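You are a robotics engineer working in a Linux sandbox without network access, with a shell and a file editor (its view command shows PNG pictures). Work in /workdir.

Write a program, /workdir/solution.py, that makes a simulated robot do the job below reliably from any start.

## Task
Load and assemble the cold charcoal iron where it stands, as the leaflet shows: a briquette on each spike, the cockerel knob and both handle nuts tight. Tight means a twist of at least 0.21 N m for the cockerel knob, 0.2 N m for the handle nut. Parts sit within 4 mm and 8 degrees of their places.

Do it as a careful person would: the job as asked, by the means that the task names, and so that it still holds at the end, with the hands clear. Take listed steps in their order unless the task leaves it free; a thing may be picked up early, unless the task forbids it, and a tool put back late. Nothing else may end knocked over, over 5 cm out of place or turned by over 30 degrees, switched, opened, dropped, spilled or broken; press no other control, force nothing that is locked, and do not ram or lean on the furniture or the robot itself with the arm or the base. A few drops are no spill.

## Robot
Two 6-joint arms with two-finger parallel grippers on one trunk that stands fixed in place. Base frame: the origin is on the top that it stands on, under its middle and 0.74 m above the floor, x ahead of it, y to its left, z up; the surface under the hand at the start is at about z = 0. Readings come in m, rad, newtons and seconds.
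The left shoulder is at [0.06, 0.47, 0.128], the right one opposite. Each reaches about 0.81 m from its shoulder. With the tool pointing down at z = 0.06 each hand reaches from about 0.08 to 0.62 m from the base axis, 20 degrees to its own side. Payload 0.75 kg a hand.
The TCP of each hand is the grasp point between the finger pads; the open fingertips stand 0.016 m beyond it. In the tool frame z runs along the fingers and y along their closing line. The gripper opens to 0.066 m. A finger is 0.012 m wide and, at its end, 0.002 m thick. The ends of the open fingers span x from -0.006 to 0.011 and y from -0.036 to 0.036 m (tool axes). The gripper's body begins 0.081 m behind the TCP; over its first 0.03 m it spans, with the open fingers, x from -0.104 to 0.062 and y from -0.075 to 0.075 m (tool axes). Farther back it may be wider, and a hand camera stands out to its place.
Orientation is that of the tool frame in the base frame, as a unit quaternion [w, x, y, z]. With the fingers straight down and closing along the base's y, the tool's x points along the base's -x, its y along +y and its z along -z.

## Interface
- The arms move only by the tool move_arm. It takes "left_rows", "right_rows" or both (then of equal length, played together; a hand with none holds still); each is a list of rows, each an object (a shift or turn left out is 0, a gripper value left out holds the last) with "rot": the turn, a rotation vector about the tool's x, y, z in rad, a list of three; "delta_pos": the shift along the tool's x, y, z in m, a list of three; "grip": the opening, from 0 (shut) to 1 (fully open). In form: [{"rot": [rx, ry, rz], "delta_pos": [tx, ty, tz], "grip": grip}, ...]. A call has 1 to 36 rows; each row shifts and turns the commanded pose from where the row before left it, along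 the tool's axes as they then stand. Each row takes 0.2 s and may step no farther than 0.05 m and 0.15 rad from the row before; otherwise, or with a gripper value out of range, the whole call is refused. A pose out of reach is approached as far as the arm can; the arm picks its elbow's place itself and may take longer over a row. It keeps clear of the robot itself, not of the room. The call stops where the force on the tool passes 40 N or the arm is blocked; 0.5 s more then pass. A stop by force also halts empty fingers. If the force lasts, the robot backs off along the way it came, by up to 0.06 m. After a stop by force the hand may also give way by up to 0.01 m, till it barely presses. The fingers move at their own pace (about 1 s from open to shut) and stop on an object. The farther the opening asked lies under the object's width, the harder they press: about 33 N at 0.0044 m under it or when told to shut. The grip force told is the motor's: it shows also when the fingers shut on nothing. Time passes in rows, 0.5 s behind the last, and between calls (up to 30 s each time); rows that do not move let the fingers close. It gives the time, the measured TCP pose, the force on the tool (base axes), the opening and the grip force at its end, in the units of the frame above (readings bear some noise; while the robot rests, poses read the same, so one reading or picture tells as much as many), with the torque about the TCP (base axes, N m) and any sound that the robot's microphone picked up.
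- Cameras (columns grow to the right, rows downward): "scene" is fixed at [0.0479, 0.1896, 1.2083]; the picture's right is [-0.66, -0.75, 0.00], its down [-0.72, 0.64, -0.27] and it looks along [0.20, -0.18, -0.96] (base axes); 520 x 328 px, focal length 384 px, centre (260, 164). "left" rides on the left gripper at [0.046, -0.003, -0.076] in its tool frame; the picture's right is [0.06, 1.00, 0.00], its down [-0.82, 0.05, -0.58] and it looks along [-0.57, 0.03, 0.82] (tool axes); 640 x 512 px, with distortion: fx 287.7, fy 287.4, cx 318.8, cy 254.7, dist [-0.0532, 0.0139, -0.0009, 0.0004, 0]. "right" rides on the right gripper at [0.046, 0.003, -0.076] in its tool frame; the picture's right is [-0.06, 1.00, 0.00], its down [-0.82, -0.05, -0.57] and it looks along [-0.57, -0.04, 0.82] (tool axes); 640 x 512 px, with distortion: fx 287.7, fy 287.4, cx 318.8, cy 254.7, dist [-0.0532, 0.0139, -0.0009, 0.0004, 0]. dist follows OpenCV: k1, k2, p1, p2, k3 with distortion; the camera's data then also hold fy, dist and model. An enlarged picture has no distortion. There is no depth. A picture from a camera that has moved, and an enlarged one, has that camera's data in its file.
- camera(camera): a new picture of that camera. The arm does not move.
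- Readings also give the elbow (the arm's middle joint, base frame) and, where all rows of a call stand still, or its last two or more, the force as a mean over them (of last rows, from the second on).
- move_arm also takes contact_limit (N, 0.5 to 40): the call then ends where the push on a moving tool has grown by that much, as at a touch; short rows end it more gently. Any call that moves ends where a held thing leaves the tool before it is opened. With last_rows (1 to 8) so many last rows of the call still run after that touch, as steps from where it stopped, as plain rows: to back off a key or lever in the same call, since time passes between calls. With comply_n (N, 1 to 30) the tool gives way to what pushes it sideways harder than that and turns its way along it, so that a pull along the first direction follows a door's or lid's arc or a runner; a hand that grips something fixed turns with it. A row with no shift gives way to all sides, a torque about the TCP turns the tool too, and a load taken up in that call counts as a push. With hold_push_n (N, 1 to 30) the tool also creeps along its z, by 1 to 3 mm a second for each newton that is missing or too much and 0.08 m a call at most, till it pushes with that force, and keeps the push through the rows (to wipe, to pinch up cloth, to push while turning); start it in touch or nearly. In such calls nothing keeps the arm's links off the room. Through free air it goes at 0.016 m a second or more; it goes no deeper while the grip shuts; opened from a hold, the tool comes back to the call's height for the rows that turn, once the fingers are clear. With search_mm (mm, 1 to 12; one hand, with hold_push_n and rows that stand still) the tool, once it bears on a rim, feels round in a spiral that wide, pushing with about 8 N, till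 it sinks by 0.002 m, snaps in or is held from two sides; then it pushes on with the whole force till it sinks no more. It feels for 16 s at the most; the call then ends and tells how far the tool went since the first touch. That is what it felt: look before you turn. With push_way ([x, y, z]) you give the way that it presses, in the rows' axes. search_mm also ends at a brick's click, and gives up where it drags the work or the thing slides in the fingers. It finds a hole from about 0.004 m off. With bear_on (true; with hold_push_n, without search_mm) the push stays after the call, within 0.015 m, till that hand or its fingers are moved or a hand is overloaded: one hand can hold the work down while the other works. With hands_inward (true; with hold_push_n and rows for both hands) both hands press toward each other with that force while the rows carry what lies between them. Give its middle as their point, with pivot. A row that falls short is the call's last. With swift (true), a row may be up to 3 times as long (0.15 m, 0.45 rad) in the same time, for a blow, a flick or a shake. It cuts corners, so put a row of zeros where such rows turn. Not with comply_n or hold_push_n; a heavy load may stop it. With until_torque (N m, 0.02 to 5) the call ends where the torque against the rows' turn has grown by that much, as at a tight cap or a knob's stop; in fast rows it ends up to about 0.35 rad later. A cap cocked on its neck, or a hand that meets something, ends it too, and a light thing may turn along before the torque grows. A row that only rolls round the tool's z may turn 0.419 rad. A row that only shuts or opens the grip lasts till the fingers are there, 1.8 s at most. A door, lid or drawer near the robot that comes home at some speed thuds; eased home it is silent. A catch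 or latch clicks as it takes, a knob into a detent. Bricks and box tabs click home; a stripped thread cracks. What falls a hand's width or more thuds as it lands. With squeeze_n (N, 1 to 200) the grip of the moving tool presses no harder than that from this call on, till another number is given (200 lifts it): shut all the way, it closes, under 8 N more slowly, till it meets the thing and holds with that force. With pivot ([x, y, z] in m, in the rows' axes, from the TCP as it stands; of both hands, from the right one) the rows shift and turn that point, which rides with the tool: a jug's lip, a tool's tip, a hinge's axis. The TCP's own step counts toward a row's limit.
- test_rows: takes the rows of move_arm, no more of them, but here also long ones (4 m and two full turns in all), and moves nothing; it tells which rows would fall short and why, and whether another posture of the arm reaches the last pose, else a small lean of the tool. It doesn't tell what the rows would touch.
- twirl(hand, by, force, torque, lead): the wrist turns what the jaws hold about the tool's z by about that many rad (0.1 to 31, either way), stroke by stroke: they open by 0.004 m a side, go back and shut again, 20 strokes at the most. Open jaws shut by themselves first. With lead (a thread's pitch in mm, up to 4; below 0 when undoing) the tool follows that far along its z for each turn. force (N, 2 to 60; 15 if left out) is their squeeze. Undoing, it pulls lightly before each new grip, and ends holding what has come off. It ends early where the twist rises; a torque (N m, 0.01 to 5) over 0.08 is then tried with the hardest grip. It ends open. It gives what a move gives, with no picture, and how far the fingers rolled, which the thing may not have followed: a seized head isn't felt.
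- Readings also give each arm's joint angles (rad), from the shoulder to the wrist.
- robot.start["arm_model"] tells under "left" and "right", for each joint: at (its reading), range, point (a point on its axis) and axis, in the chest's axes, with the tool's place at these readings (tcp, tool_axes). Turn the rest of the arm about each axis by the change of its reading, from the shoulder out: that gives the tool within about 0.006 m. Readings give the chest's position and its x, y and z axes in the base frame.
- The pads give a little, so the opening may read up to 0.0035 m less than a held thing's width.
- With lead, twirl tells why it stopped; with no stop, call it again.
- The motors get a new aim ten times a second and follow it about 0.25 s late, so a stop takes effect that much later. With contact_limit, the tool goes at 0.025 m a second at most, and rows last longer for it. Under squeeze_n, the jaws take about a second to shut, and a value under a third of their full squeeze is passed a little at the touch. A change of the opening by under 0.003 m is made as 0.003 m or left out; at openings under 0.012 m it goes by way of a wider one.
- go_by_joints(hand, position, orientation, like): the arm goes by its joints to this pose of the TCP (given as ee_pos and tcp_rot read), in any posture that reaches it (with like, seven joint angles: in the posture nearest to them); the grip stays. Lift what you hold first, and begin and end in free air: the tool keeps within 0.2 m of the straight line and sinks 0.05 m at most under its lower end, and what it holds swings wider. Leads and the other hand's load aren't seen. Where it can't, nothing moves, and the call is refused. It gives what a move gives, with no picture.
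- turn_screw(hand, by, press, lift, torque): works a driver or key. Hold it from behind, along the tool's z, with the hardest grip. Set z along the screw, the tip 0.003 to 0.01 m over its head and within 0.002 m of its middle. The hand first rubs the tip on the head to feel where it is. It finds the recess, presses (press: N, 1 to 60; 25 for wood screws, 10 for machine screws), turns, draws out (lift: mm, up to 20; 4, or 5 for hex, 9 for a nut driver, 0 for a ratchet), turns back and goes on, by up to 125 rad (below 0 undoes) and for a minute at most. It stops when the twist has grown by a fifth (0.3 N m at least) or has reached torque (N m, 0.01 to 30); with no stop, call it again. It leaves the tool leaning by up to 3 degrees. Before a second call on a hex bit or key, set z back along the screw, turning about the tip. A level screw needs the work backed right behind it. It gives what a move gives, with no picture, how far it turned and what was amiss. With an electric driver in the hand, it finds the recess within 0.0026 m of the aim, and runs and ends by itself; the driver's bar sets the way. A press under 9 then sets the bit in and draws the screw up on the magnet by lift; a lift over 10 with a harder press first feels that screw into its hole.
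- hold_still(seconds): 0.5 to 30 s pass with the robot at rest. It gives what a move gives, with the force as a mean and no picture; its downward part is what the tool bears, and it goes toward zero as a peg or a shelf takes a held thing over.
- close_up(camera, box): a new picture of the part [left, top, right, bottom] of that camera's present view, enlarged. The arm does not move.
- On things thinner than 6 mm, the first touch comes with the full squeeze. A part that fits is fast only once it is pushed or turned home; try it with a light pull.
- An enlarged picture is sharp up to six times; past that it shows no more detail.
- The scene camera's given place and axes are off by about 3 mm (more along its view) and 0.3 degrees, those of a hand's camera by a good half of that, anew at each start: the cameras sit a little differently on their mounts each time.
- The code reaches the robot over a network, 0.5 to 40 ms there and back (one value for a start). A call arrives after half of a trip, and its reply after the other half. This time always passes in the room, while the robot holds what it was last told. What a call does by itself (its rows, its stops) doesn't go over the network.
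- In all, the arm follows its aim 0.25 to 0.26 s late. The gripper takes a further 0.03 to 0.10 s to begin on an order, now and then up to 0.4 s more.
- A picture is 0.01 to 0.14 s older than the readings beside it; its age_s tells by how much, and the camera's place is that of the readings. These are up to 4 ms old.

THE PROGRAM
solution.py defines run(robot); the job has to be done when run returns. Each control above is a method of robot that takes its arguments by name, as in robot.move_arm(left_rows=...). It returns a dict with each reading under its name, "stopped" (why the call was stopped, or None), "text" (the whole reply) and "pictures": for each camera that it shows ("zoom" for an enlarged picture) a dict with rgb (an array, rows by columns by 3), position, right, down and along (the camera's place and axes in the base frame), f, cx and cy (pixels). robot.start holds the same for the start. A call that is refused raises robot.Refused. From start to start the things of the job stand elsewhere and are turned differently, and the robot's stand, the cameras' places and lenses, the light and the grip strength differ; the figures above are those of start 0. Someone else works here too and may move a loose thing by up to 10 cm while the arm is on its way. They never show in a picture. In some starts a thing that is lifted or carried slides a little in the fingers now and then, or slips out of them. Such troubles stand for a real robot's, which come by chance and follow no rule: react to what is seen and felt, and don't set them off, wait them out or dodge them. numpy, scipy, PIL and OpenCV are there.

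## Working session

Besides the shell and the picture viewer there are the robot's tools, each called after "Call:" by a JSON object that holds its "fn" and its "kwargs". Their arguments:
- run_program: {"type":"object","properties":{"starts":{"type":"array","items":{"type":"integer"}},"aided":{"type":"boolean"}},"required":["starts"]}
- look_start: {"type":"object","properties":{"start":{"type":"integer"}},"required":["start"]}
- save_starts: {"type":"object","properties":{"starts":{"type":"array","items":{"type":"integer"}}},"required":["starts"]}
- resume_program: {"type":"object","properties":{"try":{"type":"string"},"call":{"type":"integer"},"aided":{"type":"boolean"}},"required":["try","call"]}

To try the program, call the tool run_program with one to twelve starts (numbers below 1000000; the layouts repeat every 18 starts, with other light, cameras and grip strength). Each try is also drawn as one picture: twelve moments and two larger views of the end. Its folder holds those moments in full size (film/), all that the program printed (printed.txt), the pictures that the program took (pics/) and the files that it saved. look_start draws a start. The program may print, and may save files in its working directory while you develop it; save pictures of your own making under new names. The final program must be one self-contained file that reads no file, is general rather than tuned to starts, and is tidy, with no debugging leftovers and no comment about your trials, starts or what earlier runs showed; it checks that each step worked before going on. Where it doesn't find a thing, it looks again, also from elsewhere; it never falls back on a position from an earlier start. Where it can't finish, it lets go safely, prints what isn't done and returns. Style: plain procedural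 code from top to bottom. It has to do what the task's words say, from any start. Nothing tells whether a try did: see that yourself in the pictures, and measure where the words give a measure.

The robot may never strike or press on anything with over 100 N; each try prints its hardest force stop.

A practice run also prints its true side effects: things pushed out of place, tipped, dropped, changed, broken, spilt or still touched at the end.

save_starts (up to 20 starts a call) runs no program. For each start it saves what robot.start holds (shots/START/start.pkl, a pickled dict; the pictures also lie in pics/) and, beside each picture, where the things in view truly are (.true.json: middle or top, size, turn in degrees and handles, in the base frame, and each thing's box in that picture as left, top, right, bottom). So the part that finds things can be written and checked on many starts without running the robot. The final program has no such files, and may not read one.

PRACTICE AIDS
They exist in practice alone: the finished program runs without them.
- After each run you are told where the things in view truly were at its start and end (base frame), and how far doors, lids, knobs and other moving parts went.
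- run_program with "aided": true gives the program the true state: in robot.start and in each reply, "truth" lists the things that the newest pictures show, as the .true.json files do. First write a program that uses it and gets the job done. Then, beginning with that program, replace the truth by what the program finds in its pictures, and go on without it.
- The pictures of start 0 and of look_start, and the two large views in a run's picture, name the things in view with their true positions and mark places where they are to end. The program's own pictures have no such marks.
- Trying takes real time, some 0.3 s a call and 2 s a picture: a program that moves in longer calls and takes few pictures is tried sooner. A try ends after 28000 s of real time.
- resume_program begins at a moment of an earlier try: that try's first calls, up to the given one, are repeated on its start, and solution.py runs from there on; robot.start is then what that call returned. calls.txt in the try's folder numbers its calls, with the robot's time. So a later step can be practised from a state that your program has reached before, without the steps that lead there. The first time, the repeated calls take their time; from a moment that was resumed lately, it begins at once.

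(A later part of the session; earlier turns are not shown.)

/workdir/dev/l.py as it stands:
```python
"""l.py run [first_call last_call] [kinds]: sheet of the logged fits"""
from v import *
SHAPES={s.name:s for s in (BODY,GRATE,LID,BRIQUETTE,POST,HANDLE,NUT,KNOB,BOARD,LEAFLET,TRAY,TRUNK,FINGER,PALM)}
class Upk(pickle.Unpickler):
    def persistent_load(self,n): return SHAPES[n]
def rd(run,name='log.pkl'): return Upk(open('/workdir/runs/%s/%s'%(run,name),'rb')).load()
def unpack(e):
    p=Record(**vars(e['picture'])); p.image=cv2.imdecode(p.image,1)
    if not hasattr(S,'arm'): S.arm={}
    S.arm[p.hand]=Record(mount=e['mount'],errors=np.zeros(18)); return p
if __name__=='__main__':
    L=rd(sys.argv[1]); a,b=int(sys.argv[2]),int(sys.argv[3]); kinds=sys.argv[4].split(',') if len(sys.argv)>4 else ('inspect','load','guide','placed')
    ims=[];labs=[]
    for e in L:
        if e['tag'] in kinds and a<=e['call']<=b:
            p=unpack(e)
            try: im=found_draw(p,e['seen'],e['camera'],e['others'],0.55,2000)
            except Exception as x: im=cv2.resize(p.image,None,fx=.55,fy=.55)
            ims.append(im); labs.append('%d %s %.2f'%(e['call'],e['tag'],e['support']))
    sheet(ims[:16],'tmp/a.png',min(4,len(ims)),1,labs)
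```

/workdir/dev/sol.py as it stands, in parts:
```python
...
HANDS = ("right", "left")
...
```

Call:
{"fn": "run_program", "kwargs": {"starts": [49,40,46,44,50,36,37,39,42,48,51,38]}}

```text
start 49: the program ran to its end; ended at 1409 s after 870 calls; force stops 0; side effects: none; picture: runs/031_start49/film.png
truly, at the start (base frame, m): fire grate middle [0.256, 0.197, 0.033], turned 119.0 degrees; charcoal briquette middle [0.25, -0.225, 0.029], turned -90.0 degrees; charcoal briquette middle [0.096, -0.279, 0.021], turned -17.0 degrees; charcoal briquette middle [0.175, -0.295, 0.021], turned -139.0 degrees; charcoal briquette middle [0.31, -0.225, 0.029], turned -90.0 degrees; charcoal briquette middle [0.268, -0.298, 0.029], turned 64.0 degrees; charcoal briquette middle [0.215, -0.388, 0.029], turned -160.0 degrees; iron lid middle [0.422, 0.177, 0.056], turned -90.0 degrees; handle post middle [0.485, -0.214, 0.036], turned -51.0 degrees; handle post middle [0.411, -0.153, 0.036], turned 123.0 degrees; wooden handle middle [0.385, -0.285, 0.018], turned -90.0 degrees; cockerel knob middle [0.472, 0.03, 0.018], turned 148.0 degrees; handle nut middle [0.475, -0.146, 0.016], turned -102.0 degrees; handle nut middle [0.433, -0.36, 0.016], turned 79.0 degrees; teal t-shirt middle [0.389, 0.459, 0.036], its own corners (two of the hem, then the upper outer ends) [[0.385, 0.538, 0.005], [0.393, 0.466, 0.005], [0.291, 0.41, 0.005], [0.466, 0.514, 0.005]], the middle of its top edge [0.366, 0.375, 0.009], 21% lying open; washing tray middle [0.38, 0.462, 0.03], turned -90.0 degrees
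truly, at the end (base frame, m): iron lid middle [0.323, -0.06, 0.122], turned -91.0 degrees; handle post middle [0.323, 0.017, 0.104], turned -22.0 degrees; handle post middle [0.322, -0.099, 0.104], turned 137.0 degrees; wooden handle middle [0.323, -0.042, 0.142], turned -91.0 degrees; cockerel knob middle [0.323, -0.148, 0.099], turned 150.0 degrees; handle nut middle [0.324, 0.017, 0.16], turned 162.0 degrees; handle nut middle [0.322, -0.099, 0.16], turned 22.0 degrees; teal t-shirt middle [0.389, 0.459, 0.036], its own corners (two of the hem, then the upper outer ends) [[0.385, 0.538, 0.005], [0.393, 0.466, 0.005], [0.291, 0.41, 0.005], [0.466, 0.514, 0.005]], the middle of its top edge [0.366, 0.375, 0.009], 21% lying open; washing tray middle [0.38, 0.462, 0.03], turned -90.0 degrees
The iron is loaded and assembled.
cockerel knob: tightened with 0.32 N m
rear nut: tightened with 0.32 N m
front nut: tightened with 0.31 N m

start 40: the program ran to its end; ended at 1478 s after 886 calls; force stops 0; side effects: none; picture: runs/031_start40/film.png
truly, at the start (base frame, m): fire grate middle [0.231, 0.204, 0.033], turned -124.0 degrees; charcoal briquette middle [0.158, -0.231, 0.021], turned -101.0 degrees; charcoal briquette middle [0.184, -0.381, 0.012], turned 88.0 degrees; charcoal briquette middle [0.256, -0.288, 0.029], turned 47.0 degrees; charcoal briquette middle [0.503, -0.28, 0.029], turned -99.0 degrees; charcoal briquette middle [0.298, -0.375, 0.029], turned -10.0 degrees; charcoal briquette middle [0.116, -0.288, 0.021], turned 104.0 degrees; iron lid middle [0.422, 0.177, 0.056], turned -90.0 degrees; handle post middle [0.504, -0.05, 0.036], turned -42.0 degrees; handle post middle [0.458, -0.24, 0.036], turned 13.0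 degrees; wooden handle middle [0.421, -0.382, 0.018], turned 38.0 degrees; cockerel knob middle [0.514, 0.08, 0.015], turned 98.0 degrees; handle nut middle [0.44, -0.171, 0.016], turned -102.0 degrees; handle nut middle [0.318, -0.427, 0.016], turned 109.0 degrees; teal t-shirt middle [0.389, 0.459, 0.036], its own corners (two of the hem, then the upper outer ends) [[0.385, 0.538, 0.005], [0.393, 0.466, 0.005], [0.291, 0.41, 0.005], [0.466, 0.514, 0.005]], the middle of its top edge [0.366, 0.375, 0.009], 21% lying open; washing tray middle [0.38, 0.462, 0.03], turned -90.0 degrees
truly, at the end (base frame, m): fire grate middle [0.323, -0.044, 0.045], turned -90.0 degrees; iron lid middle [0.324, -0.058, 0.122], turned -91.0 degrees; handle post middle [0.324, -0.098, 0.104], turned -32.0 degrees; handle post middle [0.325, 0.018, 0.104], turned 60.0 degrees; wooden handle middle [0.325, -0.039, 0.142], turned 88.0 degrees; cockerel knob middle [0.323, -0.148, 0.099], turned -107.0 degrees; handle nut middle [0.325, 0.018, 0.16], turned 129.0 degrees; handle nut middle [0.324, -0.098, 0.16], turned 50.0 degrees; teal t-shirt middle [0.389, 0.459, 0.036], its own corners (two of the hem, then the upper outer ends) [[0.385, 0.538, 0.005], [0.393, 0.466, 0.005], [0.291, 0.41, 0.005], [0.466, 0.514, 0.005]], the middle of its top edge [0.366, 0.375, 0.009], 21% lying open; washing tray middle [0.38, 0.462, 0.03], turned -90.0 degrees
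The iron is loaded and assembled.
cockerel knob: tightened with 0.32 N m
rear nut: tightened with 0.33 N m
front nut: tightened with 0.32 N m

start 46: the program ran to its end; ended at 1498 s after 886 calls; force stops 0; side effects: none; picture: runs/031_start46/film.png
truly, at the start (base frame, m): fire grate middle [0.187, 0.289, 0.033], turned 116.0 degrees; charcoal briquette middle [0.127, -0.152, 0.012], turned 93.0 degrees; charcoal briquette middle [0.132, -0.318, 0.021], turned -27.0 degrees; charcoal briquette middle [0.291, -0.341, 0.029], turned 12.0 degrees; charcoal briquette middle [0.496, -0.286, 0.012], turned -118.0 degrees; charcoal briquette middle [0.22, -0.352, 0.029], turned 141.0 degrees; charcoal briquette middle [0.283, -0.26, 0.029], turned -139.0 degrees; iron lid middle [0.372, 0.227, 0.056], turned -90.0 degrees; handle post middle [0.43, -0.173, 0.036], turned 66.0 degrees; handle post middle [0.388, -0.106, 0.036], turned -45.0 degrees; wooden handle middle [0.436, -0.248, 0.018], turned 1.0 degrees; cockerel knob middle [0.428, 0.031, 0.018], turned 77.0 degrees; handle nut middle [0.437, -0.128, 0.016], turned -84.0 degrees; handle nut middle [0.387, -0.327, 0.016], turned -142.0 degrees; charcoal iron body middle [0.275, -0.008, 0.049], turned -90.0 degrees; beige work board middle [0.31, 0.0, 0.011], turned -90.0 degrees
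truly, at the end (base frame, m): fire grate middle [0.274, 0.005, 0.045], turned -91.0 degrees; charcoal briquette middle [0.3, 0.06, 0.05], turned -91.0 degrees; iron lid middle [0.274, -0.011, 0.122], turned -91.0 degrees; handle post middle [0.274, -0.05, 0.104], turned 97.0 degrees; handle post middle [0.275, 0.066, 0.104], turned -55.0 degrees; wooden handle middle [0.273, 0.007, 0.142], turned -91.0 degrees; cockerel knob middle [0.272, -0.099, 0.099], turned 32.0 degrees; handle nut middle [0.275, 0.065, 0.16], turned -87.0 degrees; handle nut middle [0.274, -0.051, 0.16], turned 128.0 degrees; teal t-shirt middle [0.339, 0.509, 0.036], its own corners (two of the hem, then the upper outer ends) [[0.335, 0.588, 0.005], [0.343, 0.516, 0.005], [0.241, 0.46, 0.005], [0.416, 0.564, 0.005]], the middle of its top edge [0.316, 0.425, 0.009], 21% lying open; washing tray middle [0.33, 0.512, 0.03], turned -90.0 degrees
The iron is loaded and assembled.
cockerel knob: tightened with 0.34 N m
rear nut: tightened with 0.30 N m
front nut: tightened with 0.30 N m

start 44: the program ran to its end; ended at 1478 s after 882 calls; force stops 0; side effects: none; picture: runs/031_start44/film.png
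truly, at the start (base frame, m): fire grate middle [0.231, 0.22, 0.033], turned -119.0 degrees; charcoal briquette middle [0.25, -0.225, 0.029], turned -90.0 degrees; charcoal briquette middle [0.345, -0.284, 0.029], turned 145.0 degrees; charcoal briquette middle [0.274, -0.284, 0.029], turned -158.0 degrees; charcoal briquette middle [0.418, -0.27, 0.029], turned -131.0 degrees; charcoal briquette middle [0.171, -0.338, 0.012], turned 59.0 degrees; charcoal briquette middle [0.329, -0.361, 0.029], turned -134.0 degrees; iron lid middle [0.422, 0.177, 0.056], turned -90.0 degrees; handle post middle [0.452, -0.018, 0.036], turned -27.0 degrees; handle post middle [0.393, -0.206, 0.036], turned 173.0 degrees; wooden handle middle [0.435, -0.416, 0.018], turned -81.0 degrees; cockerel knob middle [0.508, -0.031, 0.013], turned -75.0 degrees; handle nut middle [0.437, -0.167, 0.016], turned -162.0 degrees; handle nut middle [0.527, -0.31, 0.013], turned -83.0 degrees; teal t-shirt middle [0.389, 0.459, 0.036], its own corners (two of the hem, then the upper outer ends) [[0.385, 0.538, 0.005], [0.393, 0.466, 0.005], [0.291, 0.41, 0.005], [0.466, 0.514, 0.005]], the middle of its top edge [0.366, 0.375, 0.009], 21% lying open; washing tray middle [0.38, 0.462, 0.03], turned -90.0 degrees
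truly, at the end (base frame, m): iron lid middle [0.323, -0.058, 0.122], turned -90.0 degrees; handle post middle [0.323, 0.018, 0.104], turned -45.0 degrees; handle post middle [0.322, -0.097, 0.104], turned -166.0 degrees; wooden handle middle [0.324, -0.041, 0.142], turned 89.0 degrees; cockerel knob middle [0.323, -0.147, 0.099], turned -135.0 degrees; handle nut middle [0.323, 0.018, 0.16], turned 102.0 degrees; handle nut middle [0.323, -0.098, 0.16], turned -170.0 degrees; teal t-shirt middle [0.389, 0.459, 0.036], its own corners (two of the hem, then the upper outer ends) [[0.385, 0.538, 0.005], [0.393, 0.466, 0.005], [0.291, 0.41, 0.005], [0.466, 0.514, 0.005]], the middle of its top edge [0.366, 0.375, 0.009], 21% lying open; washing tray middle [0.38, 0.462, 0.03], turned -90.0 degrees
front post: stopped in row 1 (right hand): the held thing left the tool; the commanded pose is now the measured one
The iron is loaded and assembled.
cockerel knob: tightened with 0.32 N m
rear nut: tightened with 0.30 N m
front nut: tightened with 0.32 N m

start 50: the program ran to its end; ended at 1438 s after 855 calls; force stops 0; side effects: none; picture: runs/031_start50/film.png
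truly, at the start (base frame, m): fire grate middle [0.216, 0.259, 0.029], turned 176.0 degrees; charcoal briquette middle [0.223, -0.226, 0.029], turned -180.0 degrees; charcoal briquette middle [0.226, -0.304, 0.029], turned 58.0 degrees; charcoal briquette middle [0.172, -0.33, 0.021], turned 153.0 degrees; charcoal briquette middle [0.31, -0.225, 0.029], turned -90.0 degrees; charcoal briquette middle [0.291, -0.348, 0.029], turned 169.0 degrees; charcoal briquette middle [0.245, -0.352, 0.029], turned 10.0 degrees; iron lid middle [0.422, 0.177, 0.056], turned -90.0 degrees; handle post middle [0.531, 0.087, 0.027], turned 125.0 degrees; handle post middle [0.435, -0.094, 0.036], turned -56.0 degrees; wooden handle middle [0.43, -0.281, 0.018], turned -1.0 degrees; cockerel knob middle [0.438, -0.171, 0.018], turned 73.0 degrees; handle nut middle [0.506, -0.208, 0.016], turned -22.0 degrees; handle nut middle [0.354, -0.41, 0.016], turned 152.0 degrees; charcoal iron body middle [0.325, -0.059, 0.049], turned -90.0 degrees; beige work board middle [0.36, -0.05, 0.011], turned -90.0 degrees
truly, at the end (base frame, m): fire grate middle [0.324, -0.041, 0.045], turned -90.0 degrees; charcoal briquette middle [0.348, 0.015, 0.05], turned -150.0 degrees; charcoal briquette middle [0.302, 0.016, 0.05], turned -150.0 degrees; iron lid middle [0.323, -0.058, 0.122], turned -90.0 degrees; handle post middle [0.323, -0.097, 0.104], turned -7.0 degrees; handle post middle [0.324, 0.019, 0.104], turned -76.0 degrees; wooden handle middle [0.324, -0.039, 0.142], turned 90.0 degrees; cockerel knob middle [0.323, -0.147, 0.099], turned -118.0 degrees; handle nut middle [0.323, 0.019, 0.16], turned -51.0 degrees; handle nut middle [0.323, -0.097, 0.16], turned -168.0 degrees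; teal t-shirt middle [0.389, 0.459, 0.036], its own corners (two of the hem, then the upper outer ends) [[0.385, 0.538, 0.005], [0.393, 0.466, 0.005], [0.291, 0.41, 0.005], [0.466, 0.514, 0.005]], the middle of its top edge [0.366, 0.375, 0.009], 21% lying open; washing tray middle [0.38, 0.462, 0.03], turned -90.0 degrees
The iron is loaded and assembled.
cockerel knob: tightened with 0.33 N m
rear nut: tightened with 0.31 N m
front nut: tightened with 0.30 N m

start 36: the program ran to its end; ended at 1489 s after 893 calls; force stops 0; side effects: none; picture: runs/031_start36/film.png
truly, at the start (base frame, m): fire grate middle [0.255, 0.219, 0.033], turned 61.0 degrees; charcoal briquette middle [0.25, -0.225, 0.029], turned -90.0 degrees; charcoal briquette middle [0.211, -0.377, 0.029], turned -133.0 degrees; charcoal briquette middle [0.128, -0.284, 0.021], turned -117.0 degrees; charcoal briquette middle [0.31, -0.225, 0.029], turned -90.0 degrees; charcoal briquette middle [0.298, -0.336, 0.029], turned -107.0 degrees; charcoal briquette middle [0.182, -0.267, 0.012], turned 52.0 degrees; iron lid middle [0.422, 0.177, 0.056], turned -90.0 degrees; handle post middle [0.5, -0.042, 0.036], turned -136.0 degrees; handle post middle [0.409, -0.045, 0.036], turned -70.0 degrees; wooden handle middle [0.515, -0.385, 0.017], turned -25.0 degrees; cockerel knob middle [0.447, -0.095, 0.018], turned 104.0 degrees; handle nut middle [0.435, -0.202, 0.016], turned -15.0 degrees; handle nut middle [0.382, -0.303, 0.016], turned -136.0 degrees; teal t-shirt middle [0.389, 0.459, 0.036], its own corners (two of the hem, then the upper outer ends) [[0.385, 0.538, 0.005], [0.393, 0.466, 0.005], [0.291, 0.41, 0.005], [0.466, 0.514, 0.005]], the middle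 of its top edge [0.366, 0.375, 0.009], 21% lying open; washing tray middle [0.38, 0.462, 0.03], turned -90.0 degrees
truly, at the end (base frame, m): fire grate middle [0.323, -0.046, 0.045], turned -91.0 degrees; iron lid middle [0.323, -0.062, 0.122], turned -91.0 degrees; handle post middle [0.322, -0.101, 0.104], turned -132.0 degrees; handle post middle [0.325, 0.015, 0.104], turned -168.0 degrees; wooden handle middle [0.322, -0.044, 0.142], turned 89.0 degrees; cockerel knob middle [0.32, -0.151, 0.099], turned -108.0 degrees; handle nut middle [0.322, -0.101, 0.16], turned -48.0 degrees; handle nut middle [0.324, 0.015, 0.16], turned -35.0 degrees; teal t-shirt middle [0.389, 0.459, 0.036], its own corners (two of the hem, then the upper outer ends) [[0.385, 0.538, 0.005], [0.393, 0.466, 0.005], [0.291, 0.41, 0.005], [0.466, 0.514, 0.005]], the middle of its top edge [0.366, 0.375, 0.009], 21% lying open; washing tray middle [0.38, 0.462, 0.03], turned -90.0 degrees; leaflet middle [0.443, 0.832, 0.453], turned -90.0 degrees
The iron is loaded and assembled.
cockerel knob: tightened with 0.32 N m
rear nut: tightened with 0.28 N m
front nut: tightened with 0.30 N m

start 37: the program ran to its end; ended at 1401 s after 849 calls; force stops 0; side effects: none; picture: runs/031_start37/film.png
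truly, at the start (base frame, m): fire grate middle [0.24, 0.187, 0.033], turned -107.0 degrees; charcoal briquette middle [0.25, -0.225, 0.029], turned -90.0 degrees; charcoal briquette middle [0.146, -0.295, 0.021], turned 136.0 degrees; charcoal briquette middle [0.22, -0.331, 0.029], turned -7.0 degrees; charcoal briquette middle [0.31, -0.225, 0.029], turned -90.0 degrees; charcoal briquette middle [0.314, -0.394, 0.029], turned 105.0 degrees; charcoal briquette middle [0.263, -0.39, 0.029], turned -35.0 degrees; iron lid middle [0.432, 0.211, 0.056], turned -90.0 degrees; handle post middle [0.495, -0.11, 0.036], turned -65.0 degrees; handle post middle [0.449, -0.247, 0.036], turned -105.0 degrees; wooden handle middle [0.372, -0.341, 0.018], turned 92.0 degrees; cockerel knob middle [0.488, -0.008, 0.018], turned -114.0 degrees; handle nut middle [0.467, -0.159, 0.016], turned -93.0 degrees; handle nut middle [0.475, -0.389, 0.016], turned 77.0 degrees; teal t-shirt middle [0.389, 0.459, 0.036], its own corners (two of the hem, then the upper outer ends) [[0.385, 0.538, 0.005], [0.393, 0.466, 0.005], [0.291, 0.41, 0.005], [0.466, 0.514, 0.005]], the middle of its top edge [0.366, 0.375, 0.009], 21% lying open; washing tray middle [0.38, 0.462, 0.03], turned -90.0 degrees
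truly, at the end (base frame, m): iron lid middle [0.325, -0.06, 0.122], turned -90.0 degrees; handle post middle [0.324, -0.1, 0.104], turned -53.0 degrees; handle post middle [0.325, 0.016, 0.104], turned -86.0 degrees; wooden handle middle [0.324, -0.042, 0.142], turned 89.0 degrees; cockerel knob middle [0.324, -0.148, 0.099], turned 34.0 degrees; handle nut middle [0.325, 0.017, 0.16], turned 142.0 degrees; handle nut middle [0.324, -0.099, 0.16], turned 14.0 degrees; teal t-shirt middle [0.389, 0.459, 0.036], its own corners (two of the hem, then the upper outer ends) [[0.385, 0.538, 0.005], [0.393, 0.466, 0.005], [0.291, 0.41, 0.005], [0.466, 0.514, 0.005]], the middle of its top edge [0.366, 0.375, 0.009], 21% lying open; washing tray middle [0.38, 0.462, 0.03], turned -90.0 degrees; leaflet middle [0.444, 0.832, 0.453], turned -90.0 degrees
The iron is loaded and assembled.
cockerel knob: tightened with 0.34 N m
rear nut: tightened with 0.31 N m
front nut: tightened with 0.32 N m

start 39: the program ran to its end; ended at 1477 s after 894 calls; force stops 0; side effects: none; picture: runs/031_start39/film.png
truly, at the start (base frame, m): fire grate middle [0.206, 0.246, 0.033], turned -121.0 degrees; charcoal briquette middle [0.169, -0.208, 0.029], turned -4.0 degrees; charcoal briquette middle [0.24, -0.344, 0.029], turned -113.0 degrees; charcoal briquette middle [0.089, -0.349, 0.021], turned -12.0 degrees; charcoal briquette middle [0.26, -0.175, 0.029], turned -90.0 degrees; charcoal briquette middle [0.222, -0.293, 0.029], turned -128.0 degrees; charcoal briquette middle [0.059, -0.255, 0.021], turned 171.0 degrees; iron lid middle [0.372, 0.227, 0.056], turned -90.0 degrees; handle post middle [0.367, -0.076, 0.036], turned 155.0 degrees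; handle post middle [0.395, 0.007, 0.036], turned -25.0 degrees; wooden handle middle [0.412, -0.35, 0.018], turned -18.0 degrees; cockerel knob middle [0.452, -0.048, 0.018], turned 170.0 degrees; handle nut middle [0.454, -0.146, 0.016], turned -132.0 degrees; handle nut middle [0.454, -0.281, 0.016], turned 105.0 degrees; charcoal iron body middle [0.275, -0.009, 0.049], turned -90.0 degrees; beige work board middle [0.31, 0.0, 0.011], turned -90.0 degrees
truly, at the end (base frame, m): fire grate middle [0.272, 0.009, 0.045], turned -91.0 degrees; iron lid middle [0.274, -0.009, 0.122], turned -91.0 degrees; handle post middle [0.275, 0.067, 0.104], turned -158.0 degrees; handle post middle [0.274, -0.048, 0.104], turned -15.0 degrees; wooden handle middle [0.275, 0.009, 0.142], turned 89.0 degrees; cockerel knob middle [0.272, -0.098, 0.099], turned -147.0 degrees; handle nut middle [0.275, 0.068, 0.16], turned -83.0 degrees; handle nut middle [0.274, -0.048, 0.16], turned -26.0 degrees; teal t-shirt middle [0.339, 0.509, 0.036], its own corners (two of the hem, then the upper outer ends) [[0.335, 0.588, 0.005], [0.343, 0.516, 0.005], [0.241, 0.46, 0.005], [0.416, 0.564, 0.005]], the middle of its top edge [0.316, 0.425, 0.009], 21% lying open; washing tray middle [0.33, 0.512, 0.03], turned -90.0 degrees
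front nut: the nut has slid too far in the fingers
The iron is loaded and assembled.
cockerel knob: tightened with 0.34 N m
rear nut: tightened with 0.30 N m
front nut: tightened with 0.33 N m

start 42: the program ran to its end; ended at 1449 s after 908 calls; force stops 0; side effects: none; picture: runs/031_start42/film.png
truly, at the start (base frame, m): fire grate middle [0.295, 0.226, 0.033], turned 93.0 degrees; charcoal briquette middle [0.25, -0.225, 0.029], turned -90.0 degrees; charcoal briquette middle [0.25, -0.283, 0.029], turned -90.0 degrees; charcoal briquette middle [0.309, -0.365, 0.029], turned -3.0 degrees; charcoal briquette middle [0.31, -0.225, 0.029], turned -90.0 degrees; charcoal briquette middle [0.253, -0.401, 0.029], turned 34.0 degrees; charcoal briquette middle [0.166, -0.333, 0.021], turned 173.0 degrees; iron lid middle [0.422, 0.177, 0.056], turned -90.0 degrees; handle post middle [0.408, -0.157, 0.036], turned -171.0 degrees; handle post middle [0.495, -0.185, 0.036], turned 2.0 degrees; wooden handle middle [0.402, -0.32, 0.018], turned -96.0 degrees; cockerel knob middle [0.484, -0.142, 0.018], turned -46.0 degrees; handle nut middle [0.45, 0.013, 0.016], turned -20.0 degrees; handle nut middle [0.532, -0.324, 0.013], turned 90.0 degrees; teal t-shirt middle [0.389, 0.459, 0.036], its own corners (two of the hem, then the upper outer ends) [[0.385, 0.538, 0.005], [0.393, 0.466, 0.005], [0.291, 0.41, 0.005], [0.466, 0.514, 0.005]], the middle of its top edge [0.366, 0.375, 0.009], 21% lying open; washing tray middle [0.38, 0.462, 0.03], turned -90.0 degrees
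truly, at the end (base frame, m): fire grate middle [0.324, -0.045, 0.045], turned -91.0 degrees; iron lid middle [0.324, -0.06, 0.122], turned -91.0 degrees; handle post middle [0.323, -0.099, 0.104], turned -154.0 degrees; handle post middle [0.324, 0.016, 0.104], turned 29.0 degrees; wooden handle middle [0.323, -0.042, 0.142], turned -91.0 degrees; cockerel knob middle [0.322, -0.149, 0.099], turned -118.0 degrees; handle nut middle [0.325, 0.017, 0.16], turned 26.0 degrees; handle nut middle [0.323, -0.099, 0.16], turned -32.0 degrees; teal t-shirt middle [0.389, 0.459, 0.036], its own corners (two of the hem, then the upper outer ends) [[0.385, 0.538, 0.005], [0.393, 0.466, 0.005], [0.291, 0.41, 0.005], [0.466, 0.514, 0.005]], the middle of its top edge [0.366, 0.375, 0.009], 21% lying open; washing tray middle [0.38, 0.462, 0.03], turned -90.0 degrees
The iron is loaded and assembled.
cockerel knob: tightened with 0.32 N m
rear nut: tightened with 0.30 N m
front nut: tightened with 0.31 N m

start 48: the program ran to its end; ended at 1455 s after 867 calls; force stops 0; side effects: none; picture: runs/031_start48/film.png
truly, at the start (base frame, m): fire grate middle [0.188, 0.304, 0.029], turned -6.0 degrees; charcoal briquette middle [0.133, -0.208, 0.012], turned 86.0 degrees; charcoal briquette middle [0.213, -0.348, 0.029], turned -179.0 degrees; charcoal briquette middle [0.233, -0.296, 0.029], turned -20.0 degrees; charcoal briquette middle [0.26, -0.175, 0.029], turned -90.0 degrees; charcoal briquette middle [0.061, -0.305, 0.021], turned 7.0 degrees; charcoal briquette middle [0.161, -0.336, 0.029], turned 95.0 degrees; iron lid middle [0.372, 0.227, 0.056], turned -90.0 degrees; handle post middle [0.455, 0.201, 0.036], turned 154.0 degrees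; handle post middle [0.441, -0.138, 0.036], turned 119.0 degrees; wooden handle middle [0.399, -0.221, 0.018], turned -25.0 degrees; cockerel knob middle [0.423, 0.085, 0.018], turned 91.0 degrees; handle nut middle [0.431, -0.081, 0.016], turned -59.0 degrees; handle nut middle [0.442, -0.312, 0.016], turned 43.0 degrees; charcoal iron body middle [0.275, -0.008, 0.049], turned -90.0 degrees; beige work board middle [0.31, 0.0, 0.011], turned -90.0 degrees
truly, at the end (base frame, m): fire grate middle [0.274, 0.008, 0.045], turned -90.0 degrees; charcoal briquette middle [0.251, 0.065, 0.05], turned -30.0 degrees; iron lid middle [0.273, -0.009, 0.122], turned -91.0 degrees; handle post middle [0.274, 0.067, 0.104], turned 123.0 degrees; handle post middle [0.273, -0.048, 0.104], turned 137.0 degrees; wooden handle middle [0.272, 0.01, 0.142], turned 89.0 degrees; cockerel knob middle [0.273, -0.098, 0.099], turned 33.0 degrees; handle nut middle [0.274, 0.068, 0.16], turned -176.0 degrees; handle nut middle [0.272, -0.048, 0.16], turned -48.0 degrees; teal t-shirt middle [0.339, 0.509, 0.036], its own corners (two of the hem, then the upper outer ends) [[0.335, 0.588, 0.005], [0.343, 0.516, 0.005], [0.241, 0.46, 0.005], [0.416, 0.564, 0.005]], the middle of its top edge [0.316, 0.425, 0.009], 21% lying open; washing tray middle [0.33, 0.512, 0.03], turned -90.0 degrees
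The iron is loaded and assembled.
cockerel knob: tightened with 0.32 N m
rear nut: tightened with 0.32 N m
front nut: tightened with 0.32 N m

start 51: the program ran to its end; ended at 1445 s after 845 calls; force stops 0; side effects: none; picture: runs/031_start51/film.png
truly, at the start (base frame, m): fire grate middle [0.226, 0.237, 0.033], turned 131.0 degrees; charcoal briquette middle [0.231, -0.233, 0.029], turned -145.0 degrees; charcoal briquette middle [0.094, -0.312, 0.021], turned 145.0 degrees; charcoal briquette middle [0.178, -0.398, 0.012], turned 52.0 degrees; charcoal briquette middle [0.31, -0.225, 0.029], turned -90.0 degrees; charcoal briquette middle [0.341, -0.405, 0.029], turned -159.0 degrees; charcoal briquette middle [0.272, -0.369, 0.029], turned -93.0 degrees; iron lid middle [0.422, 0.177, 0.056], turned -90.0 degrees; handle post middle [0.481, -0.181, 0.036], turned -64.0 degrees; handle post middle [0.436, -0.206, 0.036], turned -104.0 degrees; wooden handle middle [0.385, -0.285, 0.018], turned -90.0 degrees; cockerel knob middle [0.512, -0.045, 0.015], turned 86.0 degrees; handle nut middle [0.439, -0.25, 0.016], turned 52.0 degrees; handle nut middle [0.475, -0.403, 0.016], turned -141.0 degrees; teal t-shirt middle [0.389, 0.459, 0.036], its own corners (two of the hem, then the upper outer ends) [[0.385, 0.538, 0.005], [0.393, 0.466, 0.005], [0.291, 0.41, 0.005], [0.466, 0.514, 0.005]], the middle of its top edge [0.366, 0.375, 0.009], 21% lying open; washing tray middle [0.38, 0.462, 0.03], turned -90.0 degrees
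truly, at the end (base frame, m): fire grate middle [0.323, -0.045, 0.045], turned -91.0 degrees; iron lid middle [0.324, -0.06, 0.122], turned -91.0 degrees; handle post middle [0.325, 0.017, 0.104], turned -44.0 degrees; handle post middle [0.323, -0.099, 0.104], turned -87.0 degrees; wooden handle middle [0.324, -0.041, 0.142], turned -91.0 degrees; cockerel knob middle [0.322, -0.148, 0.099], turned -74.0 degrees; handle nut middle [0.325, 0.017, 0.16], turned 66.0 degrees; handle nut middle [0.323, -0.099, 0.16], turned 152.0 degrees; teal t-shirt middle [0.389, 0.459, 0.036], its own corners (two of the hem, then the upper outer ends) [[0.385, 0.538, 0.005], [0.393, 0.466, 0.005], [0.291, 0.41, 0.005], [0.466, 0.514, 0.005]], the middle of its top edge [0.366, 0.375, 0.009], 21% lying open; washing tray middle [0.38, 0.462, 0.03], turned -90.0 degrees
cockerel knob: the knob is not in the fingers
The iron is loaded and assembled.
cockerel knob: tightened with 0.32 N m
rear nut: tightened with 0.30 N m
front nut: tightened with 0.30 N m

start 38: the program ran to its end; ended at 1528 s after 952 calls; force stops 1, the hardest at 40 N; side effects: none; picture: runs/031_start38/film.png
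truly, at the start (base frame, m): fire grate middle [0.22, 0.224, 0.032], turned 45.0 degrees; charcoal briquette middle [0.165, -0.24, 0.012], turned 70.0 degrees; charcoal briquette middle [0.314, -0.366, 0.029], turned -170.0 degrees; charcoal briquette middle [0.146, -0.32, 0.021], turned -160.0 degrees; charcoal briquette middle [0.346, -0.416, 0.029], turned -99.0 degrees; charcoal briquette middle [0.256, -0.4, 0.029], turned 85.0 degrees; charcoal briquette middle [0.232, -0.327, 0.029], turned -11.0 degrees; iron lid middle [0.422, 0.177, 0.056], turned -90.0 degrees; handle post middle [0.407, -0.028, 0.036], turned -32.0 degrees; handle post middle [0.496, -0.171, 0.036], turned 29.0 degrees; wooden handle middle [0.385, -0.285, 0.018], turned -90.0 degrees; cockerel knob middle [0.495, -0.004, 0.018], turned -90.0 degrees; handle nut middle [0.429, -0.157, 0.016], turned -53.0 degrees; handle nut middle [0.439, -0.383, 0.016], turned -60.0 degrees; teal t-shirt middle [0.389, 0.459, 0.036], its own corners (two of the hem, then the upper outer ends) [[0.385, 0.538, 0.005], [0.393, 0.466, 0.005], [0.291, 0.41, 0.005], [0.466, 0.514, 0.005]], the middle of its top edge [0.366, 0.375, 0.009], 21% lying open; washing tray middle [0.38, 0.462, 0.03], turned -90.0 degrees
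truly, at the end (base frame, m): iron lid middle [0.324, -0.059, 0.122], turned -90.0 degrees; handle post middle [0.324, -0.099, 0.104], turned 6.0 degrees; handle post middle [0.324, 0.017, 0.104], turned 53.0 degrees; wooden handle middle [0.323, -0.041, 0.142], turned -91.0 degrees; cockerel knob middle [0.322, -0.148, 0.099], turned -118.0 degrees; handle nut middle [0.325, 0.017, 0.16], turned -165.0 degrees; handle nut middle [0.324, -0.099, 0.16], turned -63.0 degrees; teal t-shirt middle [0.389, 0.459, 0.036], its own corners (two of the hem, then the upper outer ends) [[0.385, 0.538, 0.005], [0.393, 0.466, 0.005], [0.291, 0.41, 0.005], [0.466, 0.514, 0.005]], the middle of its top edge [0.366, 0.375, 0.009], 21% lying open; washing tray middle [0.38, 0.462, 0.03], turned -90.0 degrees
The iron is loaded and assembled.
cockerel knob: tightened with 0.29 N m
rear nut: tightened with 0.31 N m
front nut: tightened with 0.32 N m
```

```bash
cd /workdir && for k in 44 39 51 38; do echo == $k; grep -E -B7 -A7 "TROUBLE|STOPPED.*(force|left the|block)" runs/031_start$k/detail.txt | grep -v "twist\|torque against" | cut -c1-230; done; grep -h "STOPPED" runs/031_*/detail.txt | sed 's/^\[[0-9]*\] //; s/[0-9.]\+/N/g' | cut -c1-110 | sort | uniq -c; grep -h SOUND runs/031_*/detail.txt | sed 's/^\[[0-9]*\] //' | sort | uniq -c; grep "missing \[(" runs/031_*/detail.txt
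```

```text
== 44
[505] seat post [ 0.3 -0.7 -0.3  0.1  0.1 -0.2]
[508] placed post [-0.4  0.6  0.6 -0.3 -0.1 -0.2] sup 0.89 len 194
[508] checkpoint 9
[508] MOVE post right pitch 0 cost 0.1 [ 394. -203.   36.] tilt 0 FINAL
[511] inspect post [-0.5 -0.2 -0.  -0.   0.1 -0.4] sup 0.96 len 202
[515] grip post [0.1 0.2 1.1] [ 0.6  0.4 -0.9  0.1 -0.   0. ] 20.6
[517] load post [-0.4 -0.2 32.   0.2  0.3 -0.6] sup 0.96 len 202
[518] STOPPED move_arm stopped in row 1 (right hand): the held thing left the tool; the commanded pose is now the measured one
[518] TROUBLE stopped in row 1 (right hand): the held thing left the tool; the commanded pose is now the measured one
[520] checkpoint l520
[520] look again at [ 394.3 -202.8  105.2]
[530] looked 0 []
[530] MOVE post right pitch 0 cost 0.1 [ 394. -203.   36.] tilt 0 FINAL
[532] inspect post [ 0.1 -0.1  0.1 -0.2  0.1  0.7] sup 0.96 len 201
[537] grip post [0.3 0.1 0.6] [-0.1 -0.5 -0.2  0.  -0.   0. ] 20.6
[539] load post [ 0.   0.1 -0.6 -0.2 -0.1 -0.1] sup 0.97 len 181
== 39
[744] inspect nut [-0.   0.3 -0.3  0.   0.2  3.4] sup 0.99 len 158
[745] checkpoint 12
[745] MOVE nut right pitch 6 cost 4.2 [ 453. -280.   14.] tilt 6 -> [ 380. -340.] tilt 0
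[748] inspect nut [ 0.3 -0.2 -1.1 -0.5 -5.6 -1.5] sup 0.94 len 190
[752] grip nut [ 0.3 -0.5 -0.1] [ 0.1  0.7 -0.7  0.3  0.2 -0.3] 24.6
[754] load nut [ 1.8 -0.2 -2.2  0.5  9.8  0.1] sup 0.97 len 116
[756] load nut [ 0.3 -0.1 -0.4  0.4  0.3  0.1] sup 0.98 len 116
[756] TROUBLE the nut has slid too far in the fingers
[762] checkpoint l762
[762] look again at [ 451.6 -280.9   24.6]
[772] looked 0 []
[772] MOVE nut right pitch 0 cost 1.5 [ 450. -280.   16.] tilt 1 FINAL
[774] inspect nut [ 0.2 -0.4  0.6 -1.3 -0.1  0.6] sup 1.00 len 189
[780] grip nut [ 1.  -0.1 -0.6] [-0.2 -0.8  0.7  0.5  0.1 -0.7] 24.9
[782] load nut [-0.1 -0.1  0.2  0.1 -0.1 -1. ] sup 0.98 len 124
== 51
[289] seat lid [ 1.7 -0.2  0.9 -0.2 -0.1  0.4]
[290] load lid [-0.4 -0.  -0.1  0.4 -1.3 -0.4] sup 1.00 len 505
[293] placed lid [ 1.1 -1.3  0.4  0.  -0.  -0.1] sup 0.99 len 544
[293] checkpoint 7
[293] MOVE knob right pitch -140 cost 10.9 [501. -46.  23.] tilt 126 -> [ 280. -380.] tilt 110
[297] inspect knob [-0.6 -0.3  0.8  6.7  2.4 -4. ] sup 0.96 len 213
[305] grip knob [ 0.7 -0.2  1.3] [-0.6 -5.   5.6  0.7  0.4  0.1] 8.9
[306] TROUBLE the knob is not in the fingers
[312] checkpoint l312
[312] look again at [493.9 -47.7  51. ]
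[322] looked 0 []
[322] MOVE knob right pitch 140 cost 10.7 [506. -47.  23.] tilt 126 -> [ 280. -380.] tilt 110
[324] inspect knob [ 0.1  0.1 -0.4 -0.2 -0.1 -0.2] sup 0.98 len 243
[330] grip knob [ 0.5  0.2 -0.2] [-0.2 -0.3  1.5 -0.  -0.1  0. ] 24.8
[332] load knob [-0.5  0.3 -0.3 -0.6 -0.  -0.4] sup 0.98 len 221
== 38
[284] review briquette 6 [-0.5 -1.3 -0.1] 0.97 310.4
[284] MOVE lid left pitch 25 cost 3.4 [432. 192.   7.] tilt 0 FINAL
[288] inspect lid [ 0.4  0.1  1.4 -0.1  0.3  0.2] sup 0.98 len 604
[296] grip lid [ 0.3 -0.4  1.4] [ 0.9  0.3 -1.2 -0.2 -0.   0. ] 19.5
[298] load lid [ 0.3  0.1  0.6 -0.6  1.  -0.2] sup 1.00 len 506
[300] guide body [ 0.2 -0.   0.   0.   0.   0.1] sup 0.98 len 411
[302] load lid [ 0.  0. -0.  0.  0. -0.] sup 1.00 len 506
[307] STOPPED move_arm stopped in row 1 (left hand): the force on the tool passed its limit at 40 N (the readings are from after the stop); the commanded pose is now the measured one
[313] entry lid [-0.1 -0.1  2.9] [ 0.3  0.2 -3.7]
[314] load lid [-0. -0. -0.  0. -0.  0.] sup 1.00 len 506
[316] seat lid [ 0.9 -0.1  3.5 -0.2 -0.2  0.2]
[317] load lid [-0.  -0.  -0.   0.1 -0.1  0.1] sup 1.00 len 497
[320] placed lid [ 0.7 -0.5  0.2  0.1 -0.   0.2] sup 0.99 len 559
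[320] checkpoint 7
[320] MOVE knob left pitch 72 cost 13.7 [517.  -8.  23.] tilt 112 -> [440. 200.] tilt 30
      1 STOPPED move_arm stopped in row N (left hand): the force on the tool passed its limit at N N (the readings are
     12 STOPPED move_arm stopped in row N (left hand): the torque grew by the amount asked; the commanded pose is now 
      1 STOPPED move_arm stopped in row N (right hand): the held thing left the tool; the commanded pose is now the me
     24 STOPPED move_arm stopped in row N (right hand): the torque grew by the amount asked; the commanded pose is now
```

```bash
cd /workdir && cat dev/fl.py; python dev/fl.py 031_start38 302 318; echo; python dev/fl.py 031_start51 294 308; sed -n '305,309p' runs/031_start38/calls.txt | cut -c1-250
```

```text
"""fl.py run first last: the follow log"""
from l import *
L=rd(sys.argv[1]); a,b=int(sys.argv[2]),int(sys.argv[3])
np.set_printoptions(precision=1,suppress=True,linewidth=200)
for e in L:
    if e['tag']=='follow' and a<=e['call']<=b:
        h=e['hand']; g=e['path'][-1]
        print(e['call'],len(e['path']),'T' if e['touching'] else ' ','want',(g-e['start'])*1000,'err',(e['end']-g)*1000,'tcp',(forward(h,e['end'])[:3,3]-forward(h,g)[:3,3])*1000,'F',np.array(e['force']), ('q',e['end'].round(2).tolist()) if e['call']==a else '')
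303 3   want [ -0.   17.7  15.7  15.6 -10.6  -4. ] err [  0.1   2.2 -19.    0.6  10.9  -5. ] tcp [ 0.3 -1.2  4.5] F [-0.9  0.7 -1.5] 
304 1   want [ -0.1 -11.9  37.8  -1.8 -28.8  12.6] err [-0.  10.5  2.5  1.7 -0.7 -1.6] tcp [-0.4  0.3 -6.9] F [  9.3 -27.3  -5.2] 
305 1   want [  0.  -10.5  -2.5  -1.7   0.7   1.6] err [-0.5  8.8  5.7  0.1 -4.7  1.4] tcp [ 0.1  0.3 -6.8] F [  7.1 -18.1 -12.2] 
306 1   want [ 0.5 -8.8 -5.7 -0.1  4.7 -1.4] err [-0.6  8.3  0.8 -1.9  0.7 -0.6] tcp [ 0.5  0.6 -4.8] F [ 10.8 -31.7 -11.1] 
307 1   want [ 0.6 -8.3 -0.8  1.9 -0.7  0.6] err [ 0.2  6.5  5.8 -0.3 -1.4 -0.6] tcp [-0.3  0.8 -5.5] F [-0.2 -1.9 -2.1] 
308 1   want [-0.2 -6.5 -5.8  0.3  1.4  0.6] err [-0.2  7.9 -3.3  3.5  7.9  1.4] tcp [-0.7  0.9 -3.9] F [-1.1  5.2 -9. ] 
309 1   want [ 0.2 -7.9  3.3 -3.5 -7.9 -1.4] err [-0.   6.8  7.4  3.6 -5.   3.4] tcp [-0.8  0.2 -6.5] F [  7.1 -21.4  -5.6] 
310 1   want [ 0.  -6.8 -7.4 -3.6  5.  -3.4] err [-0.   7.7 -1.6  3.5  2.6 -5.6] tcp [-0.7  0.1 -4.2] F [  1.   -3.2 -12. ] 
311 1   want [ 0.  -7.7  1.6 -3.5 -2.6  5.6] err [-0.3  5.4 -0.7  0.3  0.6 -5.6] tcp [ 0.1  0.1 -2.8] F [  8.3 -24.5  -6.1] 
312 3 T want [ 0.  19.2  0.   0.   0.   0. ] err [  0.5 -16.7   7.7  -3.8  -7.5   0. ] tcp [ 0.4 -0.2  7.5] F [-0.5 -0.6 -1. ] 
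313 1 T want [ 0.  16.7  0.   0.   0.   0. ] err [  0.2 -10.5  -0.9   0.3   0.5   0. ] tcp [-0.1 -0.3  6.2] F [-7.8 18.2 -7.8] 
315 3 T want [ -0.3   1.   38.8  -0.4 -39.3  25.2] err [-0.8 -3.5 -9.2  0.6  8.1 -2.2] tcp [ 0.5 -0.1  4.7] F [-0.3 -0.1 -1.3] 
316 2 T want [  0.8   4.3  14.3  -1.1 -13.6   4.6] err [ -0.8  -3.6 -14.3  -0.9  13.3  -2.6] tcp [ 0.8 -0.   6.5] F [-0.8  1.  -1.4] 

295 37   want [-1020.7 -1061.3   867.6   409.4   368.6  2077.6] err [-6.3  1.6  6.   9.7 -9.2 -5.6] tcp [ 1.2 -0.6 -2.2] F [ 8.9 -1.2  5.3] 
296 29   want [ 570.2 1038.8 -609.3  -32.8 -814.7  884.4] err [ -2.4 -12.3   6.1  -3.6  -0.    5.6] tcp [ 0.8 -2.1  5.2] F [4.  2.7 4.3] 
298 1   want [ -28.4  -12.7  103.5  117.1 -135.7    4.6] err [-1.1  1.7  2.  -8.9  3.7  5.4] tcp [ 0.3 -2.4 -2.2] F [15.  14.1 -2. ] 
299 1   want [ 3.4  0.   0.   0.  -7.5  0. ] err [ 1.  -0.1  0.3  3.1 -1.2  5. ] tcp [-0.6  0.9  0.1] F [0.5 0.1 0.1] 
300 3   want [ -3.4  28.   31.2  10.6 -57.9 -17.5] err [-6.1  2.1 -9.8  3.2  5.8 -3.5] tcp [ 3.3 -1.2  1.9] F [1.7 2.  6.3] 
301 1   want [ 6.1 -2.1  9.8 -3.2 -5.8  3.5] err [ 0.3  3.8 -2.9  3.6  1.8 -3.5] tcp [-0.4  0.6 -1.3] F [7.3 4.7 1.8] 
302 1   want [-0.3 -3.8  2.9 -3.6 -1.8  3.5] err [ 1.6  3.4  3.4  3.4 -3.6 -3.5] tcp [-1.4  0.6 -2.9] F [ 6.6  6.7 -4.1] 
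303 1   want [-1.6 -3.4 -3.4 -3.4  3.6  3.5] err [ 2.6  1.5  3.7 -3.8 -3.3  7.5] tcp [-1.1  0.3 -2. ] F [ 9.6 10.  -4.6] 
304 1   want [-2.6 -1.5 -3.7  3.8  3.3 -7.5] err [ 2.5  0.5  3.5 -5.9 -3.5  7.5] tcp [-0.7  0.2 -1.3] F [ 5.3  5.4 -6.6] 
306 3   want [  0.1 -38.5 -52.1  -6.3  90.3   9.4] err [-3.   2.7  8.  -0.2 -3.8 -2.4] tcp [ 0.2 -2.4 -4.3] F [ 0.1  1.3 -8.4] 
307 1   want [0. 0. 0. 0. 0. 0.] err [-0.6 -0.1 -1.6  0.4  2.  -2. ] tcp [ 0.2 -0.1  0.5] F [ 0.4  0.3 -4. ] 
308 13   want [   0.6    7.6 -525.5  -16.2  516.9   37.4] err [  0.6 -13.2  24.7  -5.1 -13.3   4.6] tcp [-0.6 -1.5 -0.2] F [-17.5 -16.3 -11. ] 
305 442.5 s move_arm
306 443.2 s move_arm
307 443.9 s move_arm
308 444.7 s move_arm
309 445.4 s move_arm
```

```bash
cd /workdir && cat > dev/t33.py <<'E'
from l import *
np.set_printoptions(precision=1,suppress=True,linewidth=200)
for run in sys.argv[1:]:
    L=rd(run); out=[]
    for h in HANDS:
        D=[];Er=[]
        for e in L:
            if e['tag']=='follow' and e['hand']==h and not e['touching'] and not e['stopped']:
                P=np.vstack([e['start'],e['path']]); d=P[-1]-P[-2]
                D.append(np.where((np.abs(d)>.004)&(len(P)<=2),np.sign(d),0)); Er.append((e['end']-P[-1])*1000)
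        D=np.array(D);Er=np.array(Er)
        up=np.array([Er[D[:,j]>0,j].mean() for j in range(6)]); dn=np.array([Er[D[:,j]<0,j].mean() for j in range(6)])
        sd=np.array([np.sqrt(np.mean(Er[D[:,j]!=0,j]**2)) for j in range(6)])
        out.append('%s short %s bias %s rms %s'%(h[0],((dn-up)/2)[:5],((dn+up)/2)[1:3],sd[:5]))
    print(run[9:],' | '.join(out))
E
python dev/t33.py $(cd runs; ls -d 031_*) 030_start31 2>/dev/null
```

```text
36 r short [3.4 3.1 2.5 1.2 1.1] bias [0.3 0.8] rms [3.7 4.5 6.5 4.2 4.4] | l short [ 0.8  1.3  nan  1.7 -0.2] bias [-0.9  nan] rms [1.5 4.2 4.7 3.8 4.5]
37 r short [ 1.5  2.3  1.  -0.5  1. ] bias [ 1.3 -0.7] rms [2.2 5.5 7.2 2.2 4.8] | l short [-0.3  3.6 -3.4  1.2 -1.3] bias [ 1.2 -1. ] rms [2.7 5.8 8.6 3.5 5.3]
38 r short [-2.   1.5  1.7  1.   0.9] bias [0.4 2.5] rms [2.5 3.4 4.8 3.9 4.1] | l short [ 1.9  3.2 -0.8  1.2 -0. ] bias [1.4 1.5] rms [2.4 6.3 4.1 3.4 5.2]
39 r short [1.1 1.7 3.6 1.7 0.4] bias [2.  2.9] rms [2.7 4.7 5.5 3.7 4.6] | l short [nan 0.6 1.6 1.8 0.9] bias [2.8 0.3] rms [3.2 4.  6.  4.  4.1]
40 r short [1.6 0.7 0.2 2.2 1.1] bias [0.7 1.2] rms [3.2 3.6 4.2 4.2 5. ] | l short [-0.7  4.1  2.6  1.6 -1.2] bias [0.3 0.5] rms [2.2 7.2 7.9 3.6 6.1]
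42 r short [0.9 2.1 1.5 2.1 0.4] bias [0.9 2.4] rms [2.5 4.3 8.  3.5 4.2] | l short [nan 1.8 2.7 0.2 1.2] bias [ 1.  -0.7] rms [0.3 2.1 4.1 1.8 3.7]
44 r short [1.7 0.8 1.3 0.8 1.7] bias [2.2 1.8] rms [2.2 4.1 6.8 3.  4.1] | l short [2.  4.  2.6 1.9 1.7] bias [-2.8  0.6] rms [ 2.1  6.7 10.5  3.7  5.2]
46 r short [0.8 1.4 2.  0.4 1.3] bias [2.  1.9] rms [2.7 5.6 5.3 2.7 4.2] | l short [2.1 0.3 1.4 2.7 0.8] bias [-2.   3.2] rms [3.7 2.8 3.1 4.2 4.9]
48 r short [0.1 3.1 1.5 0.9 1.6] bias [1.3 2.4] rms [2.7 5.1 7.2 3.3 5.6] | l short [-0.5  4.4 -1.   1.   1. ] bias [-1.6  1.7] rms [2.4 4.7 5.3 2.8 4.8]
49 r short [2.1 2.2 3.3 0.9 1.9] bias [1.  1.2] rms [3.  5.1 6.1 4.  4.5] | l short [ 1.3  1.6  1.  -0.5 -0.5] bias [-0.4  3.3] rms [2.5 5.5 6.1 3.  4.8]
50 r short [1.8 3.2 3.  0.9 1.6] bias [1.5 1.5] rms [3.9 5.  6.8 2.9 4.8] | l short [nan 1.  0.2 3.1 1. ] bias [0.  0.2] rms [0.9 4.5 4.2 3.7 4.1]
51 r short [0.7 2.  2.3 1.2 0.8] bias [0.3 2.2] rms [2.2 4.8 5.2 3.3 3.8] | l short [ nan  1.3  6.7 -1.8  1.5] bias [-1.3  0.8] rms [ 4.9  5.  13.5  3.4  5.4]
31 r short [1.7 1.1 1.8 2.  0.6] bias [1.7 1.7] rms [3.1 4.9 5.8 3.9 4.4] | l short [0.9 2.4 6.  0.8 1.8] bias [2.4 2.2] rms [3.1 5.2 8.3 3.  5.7]
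```

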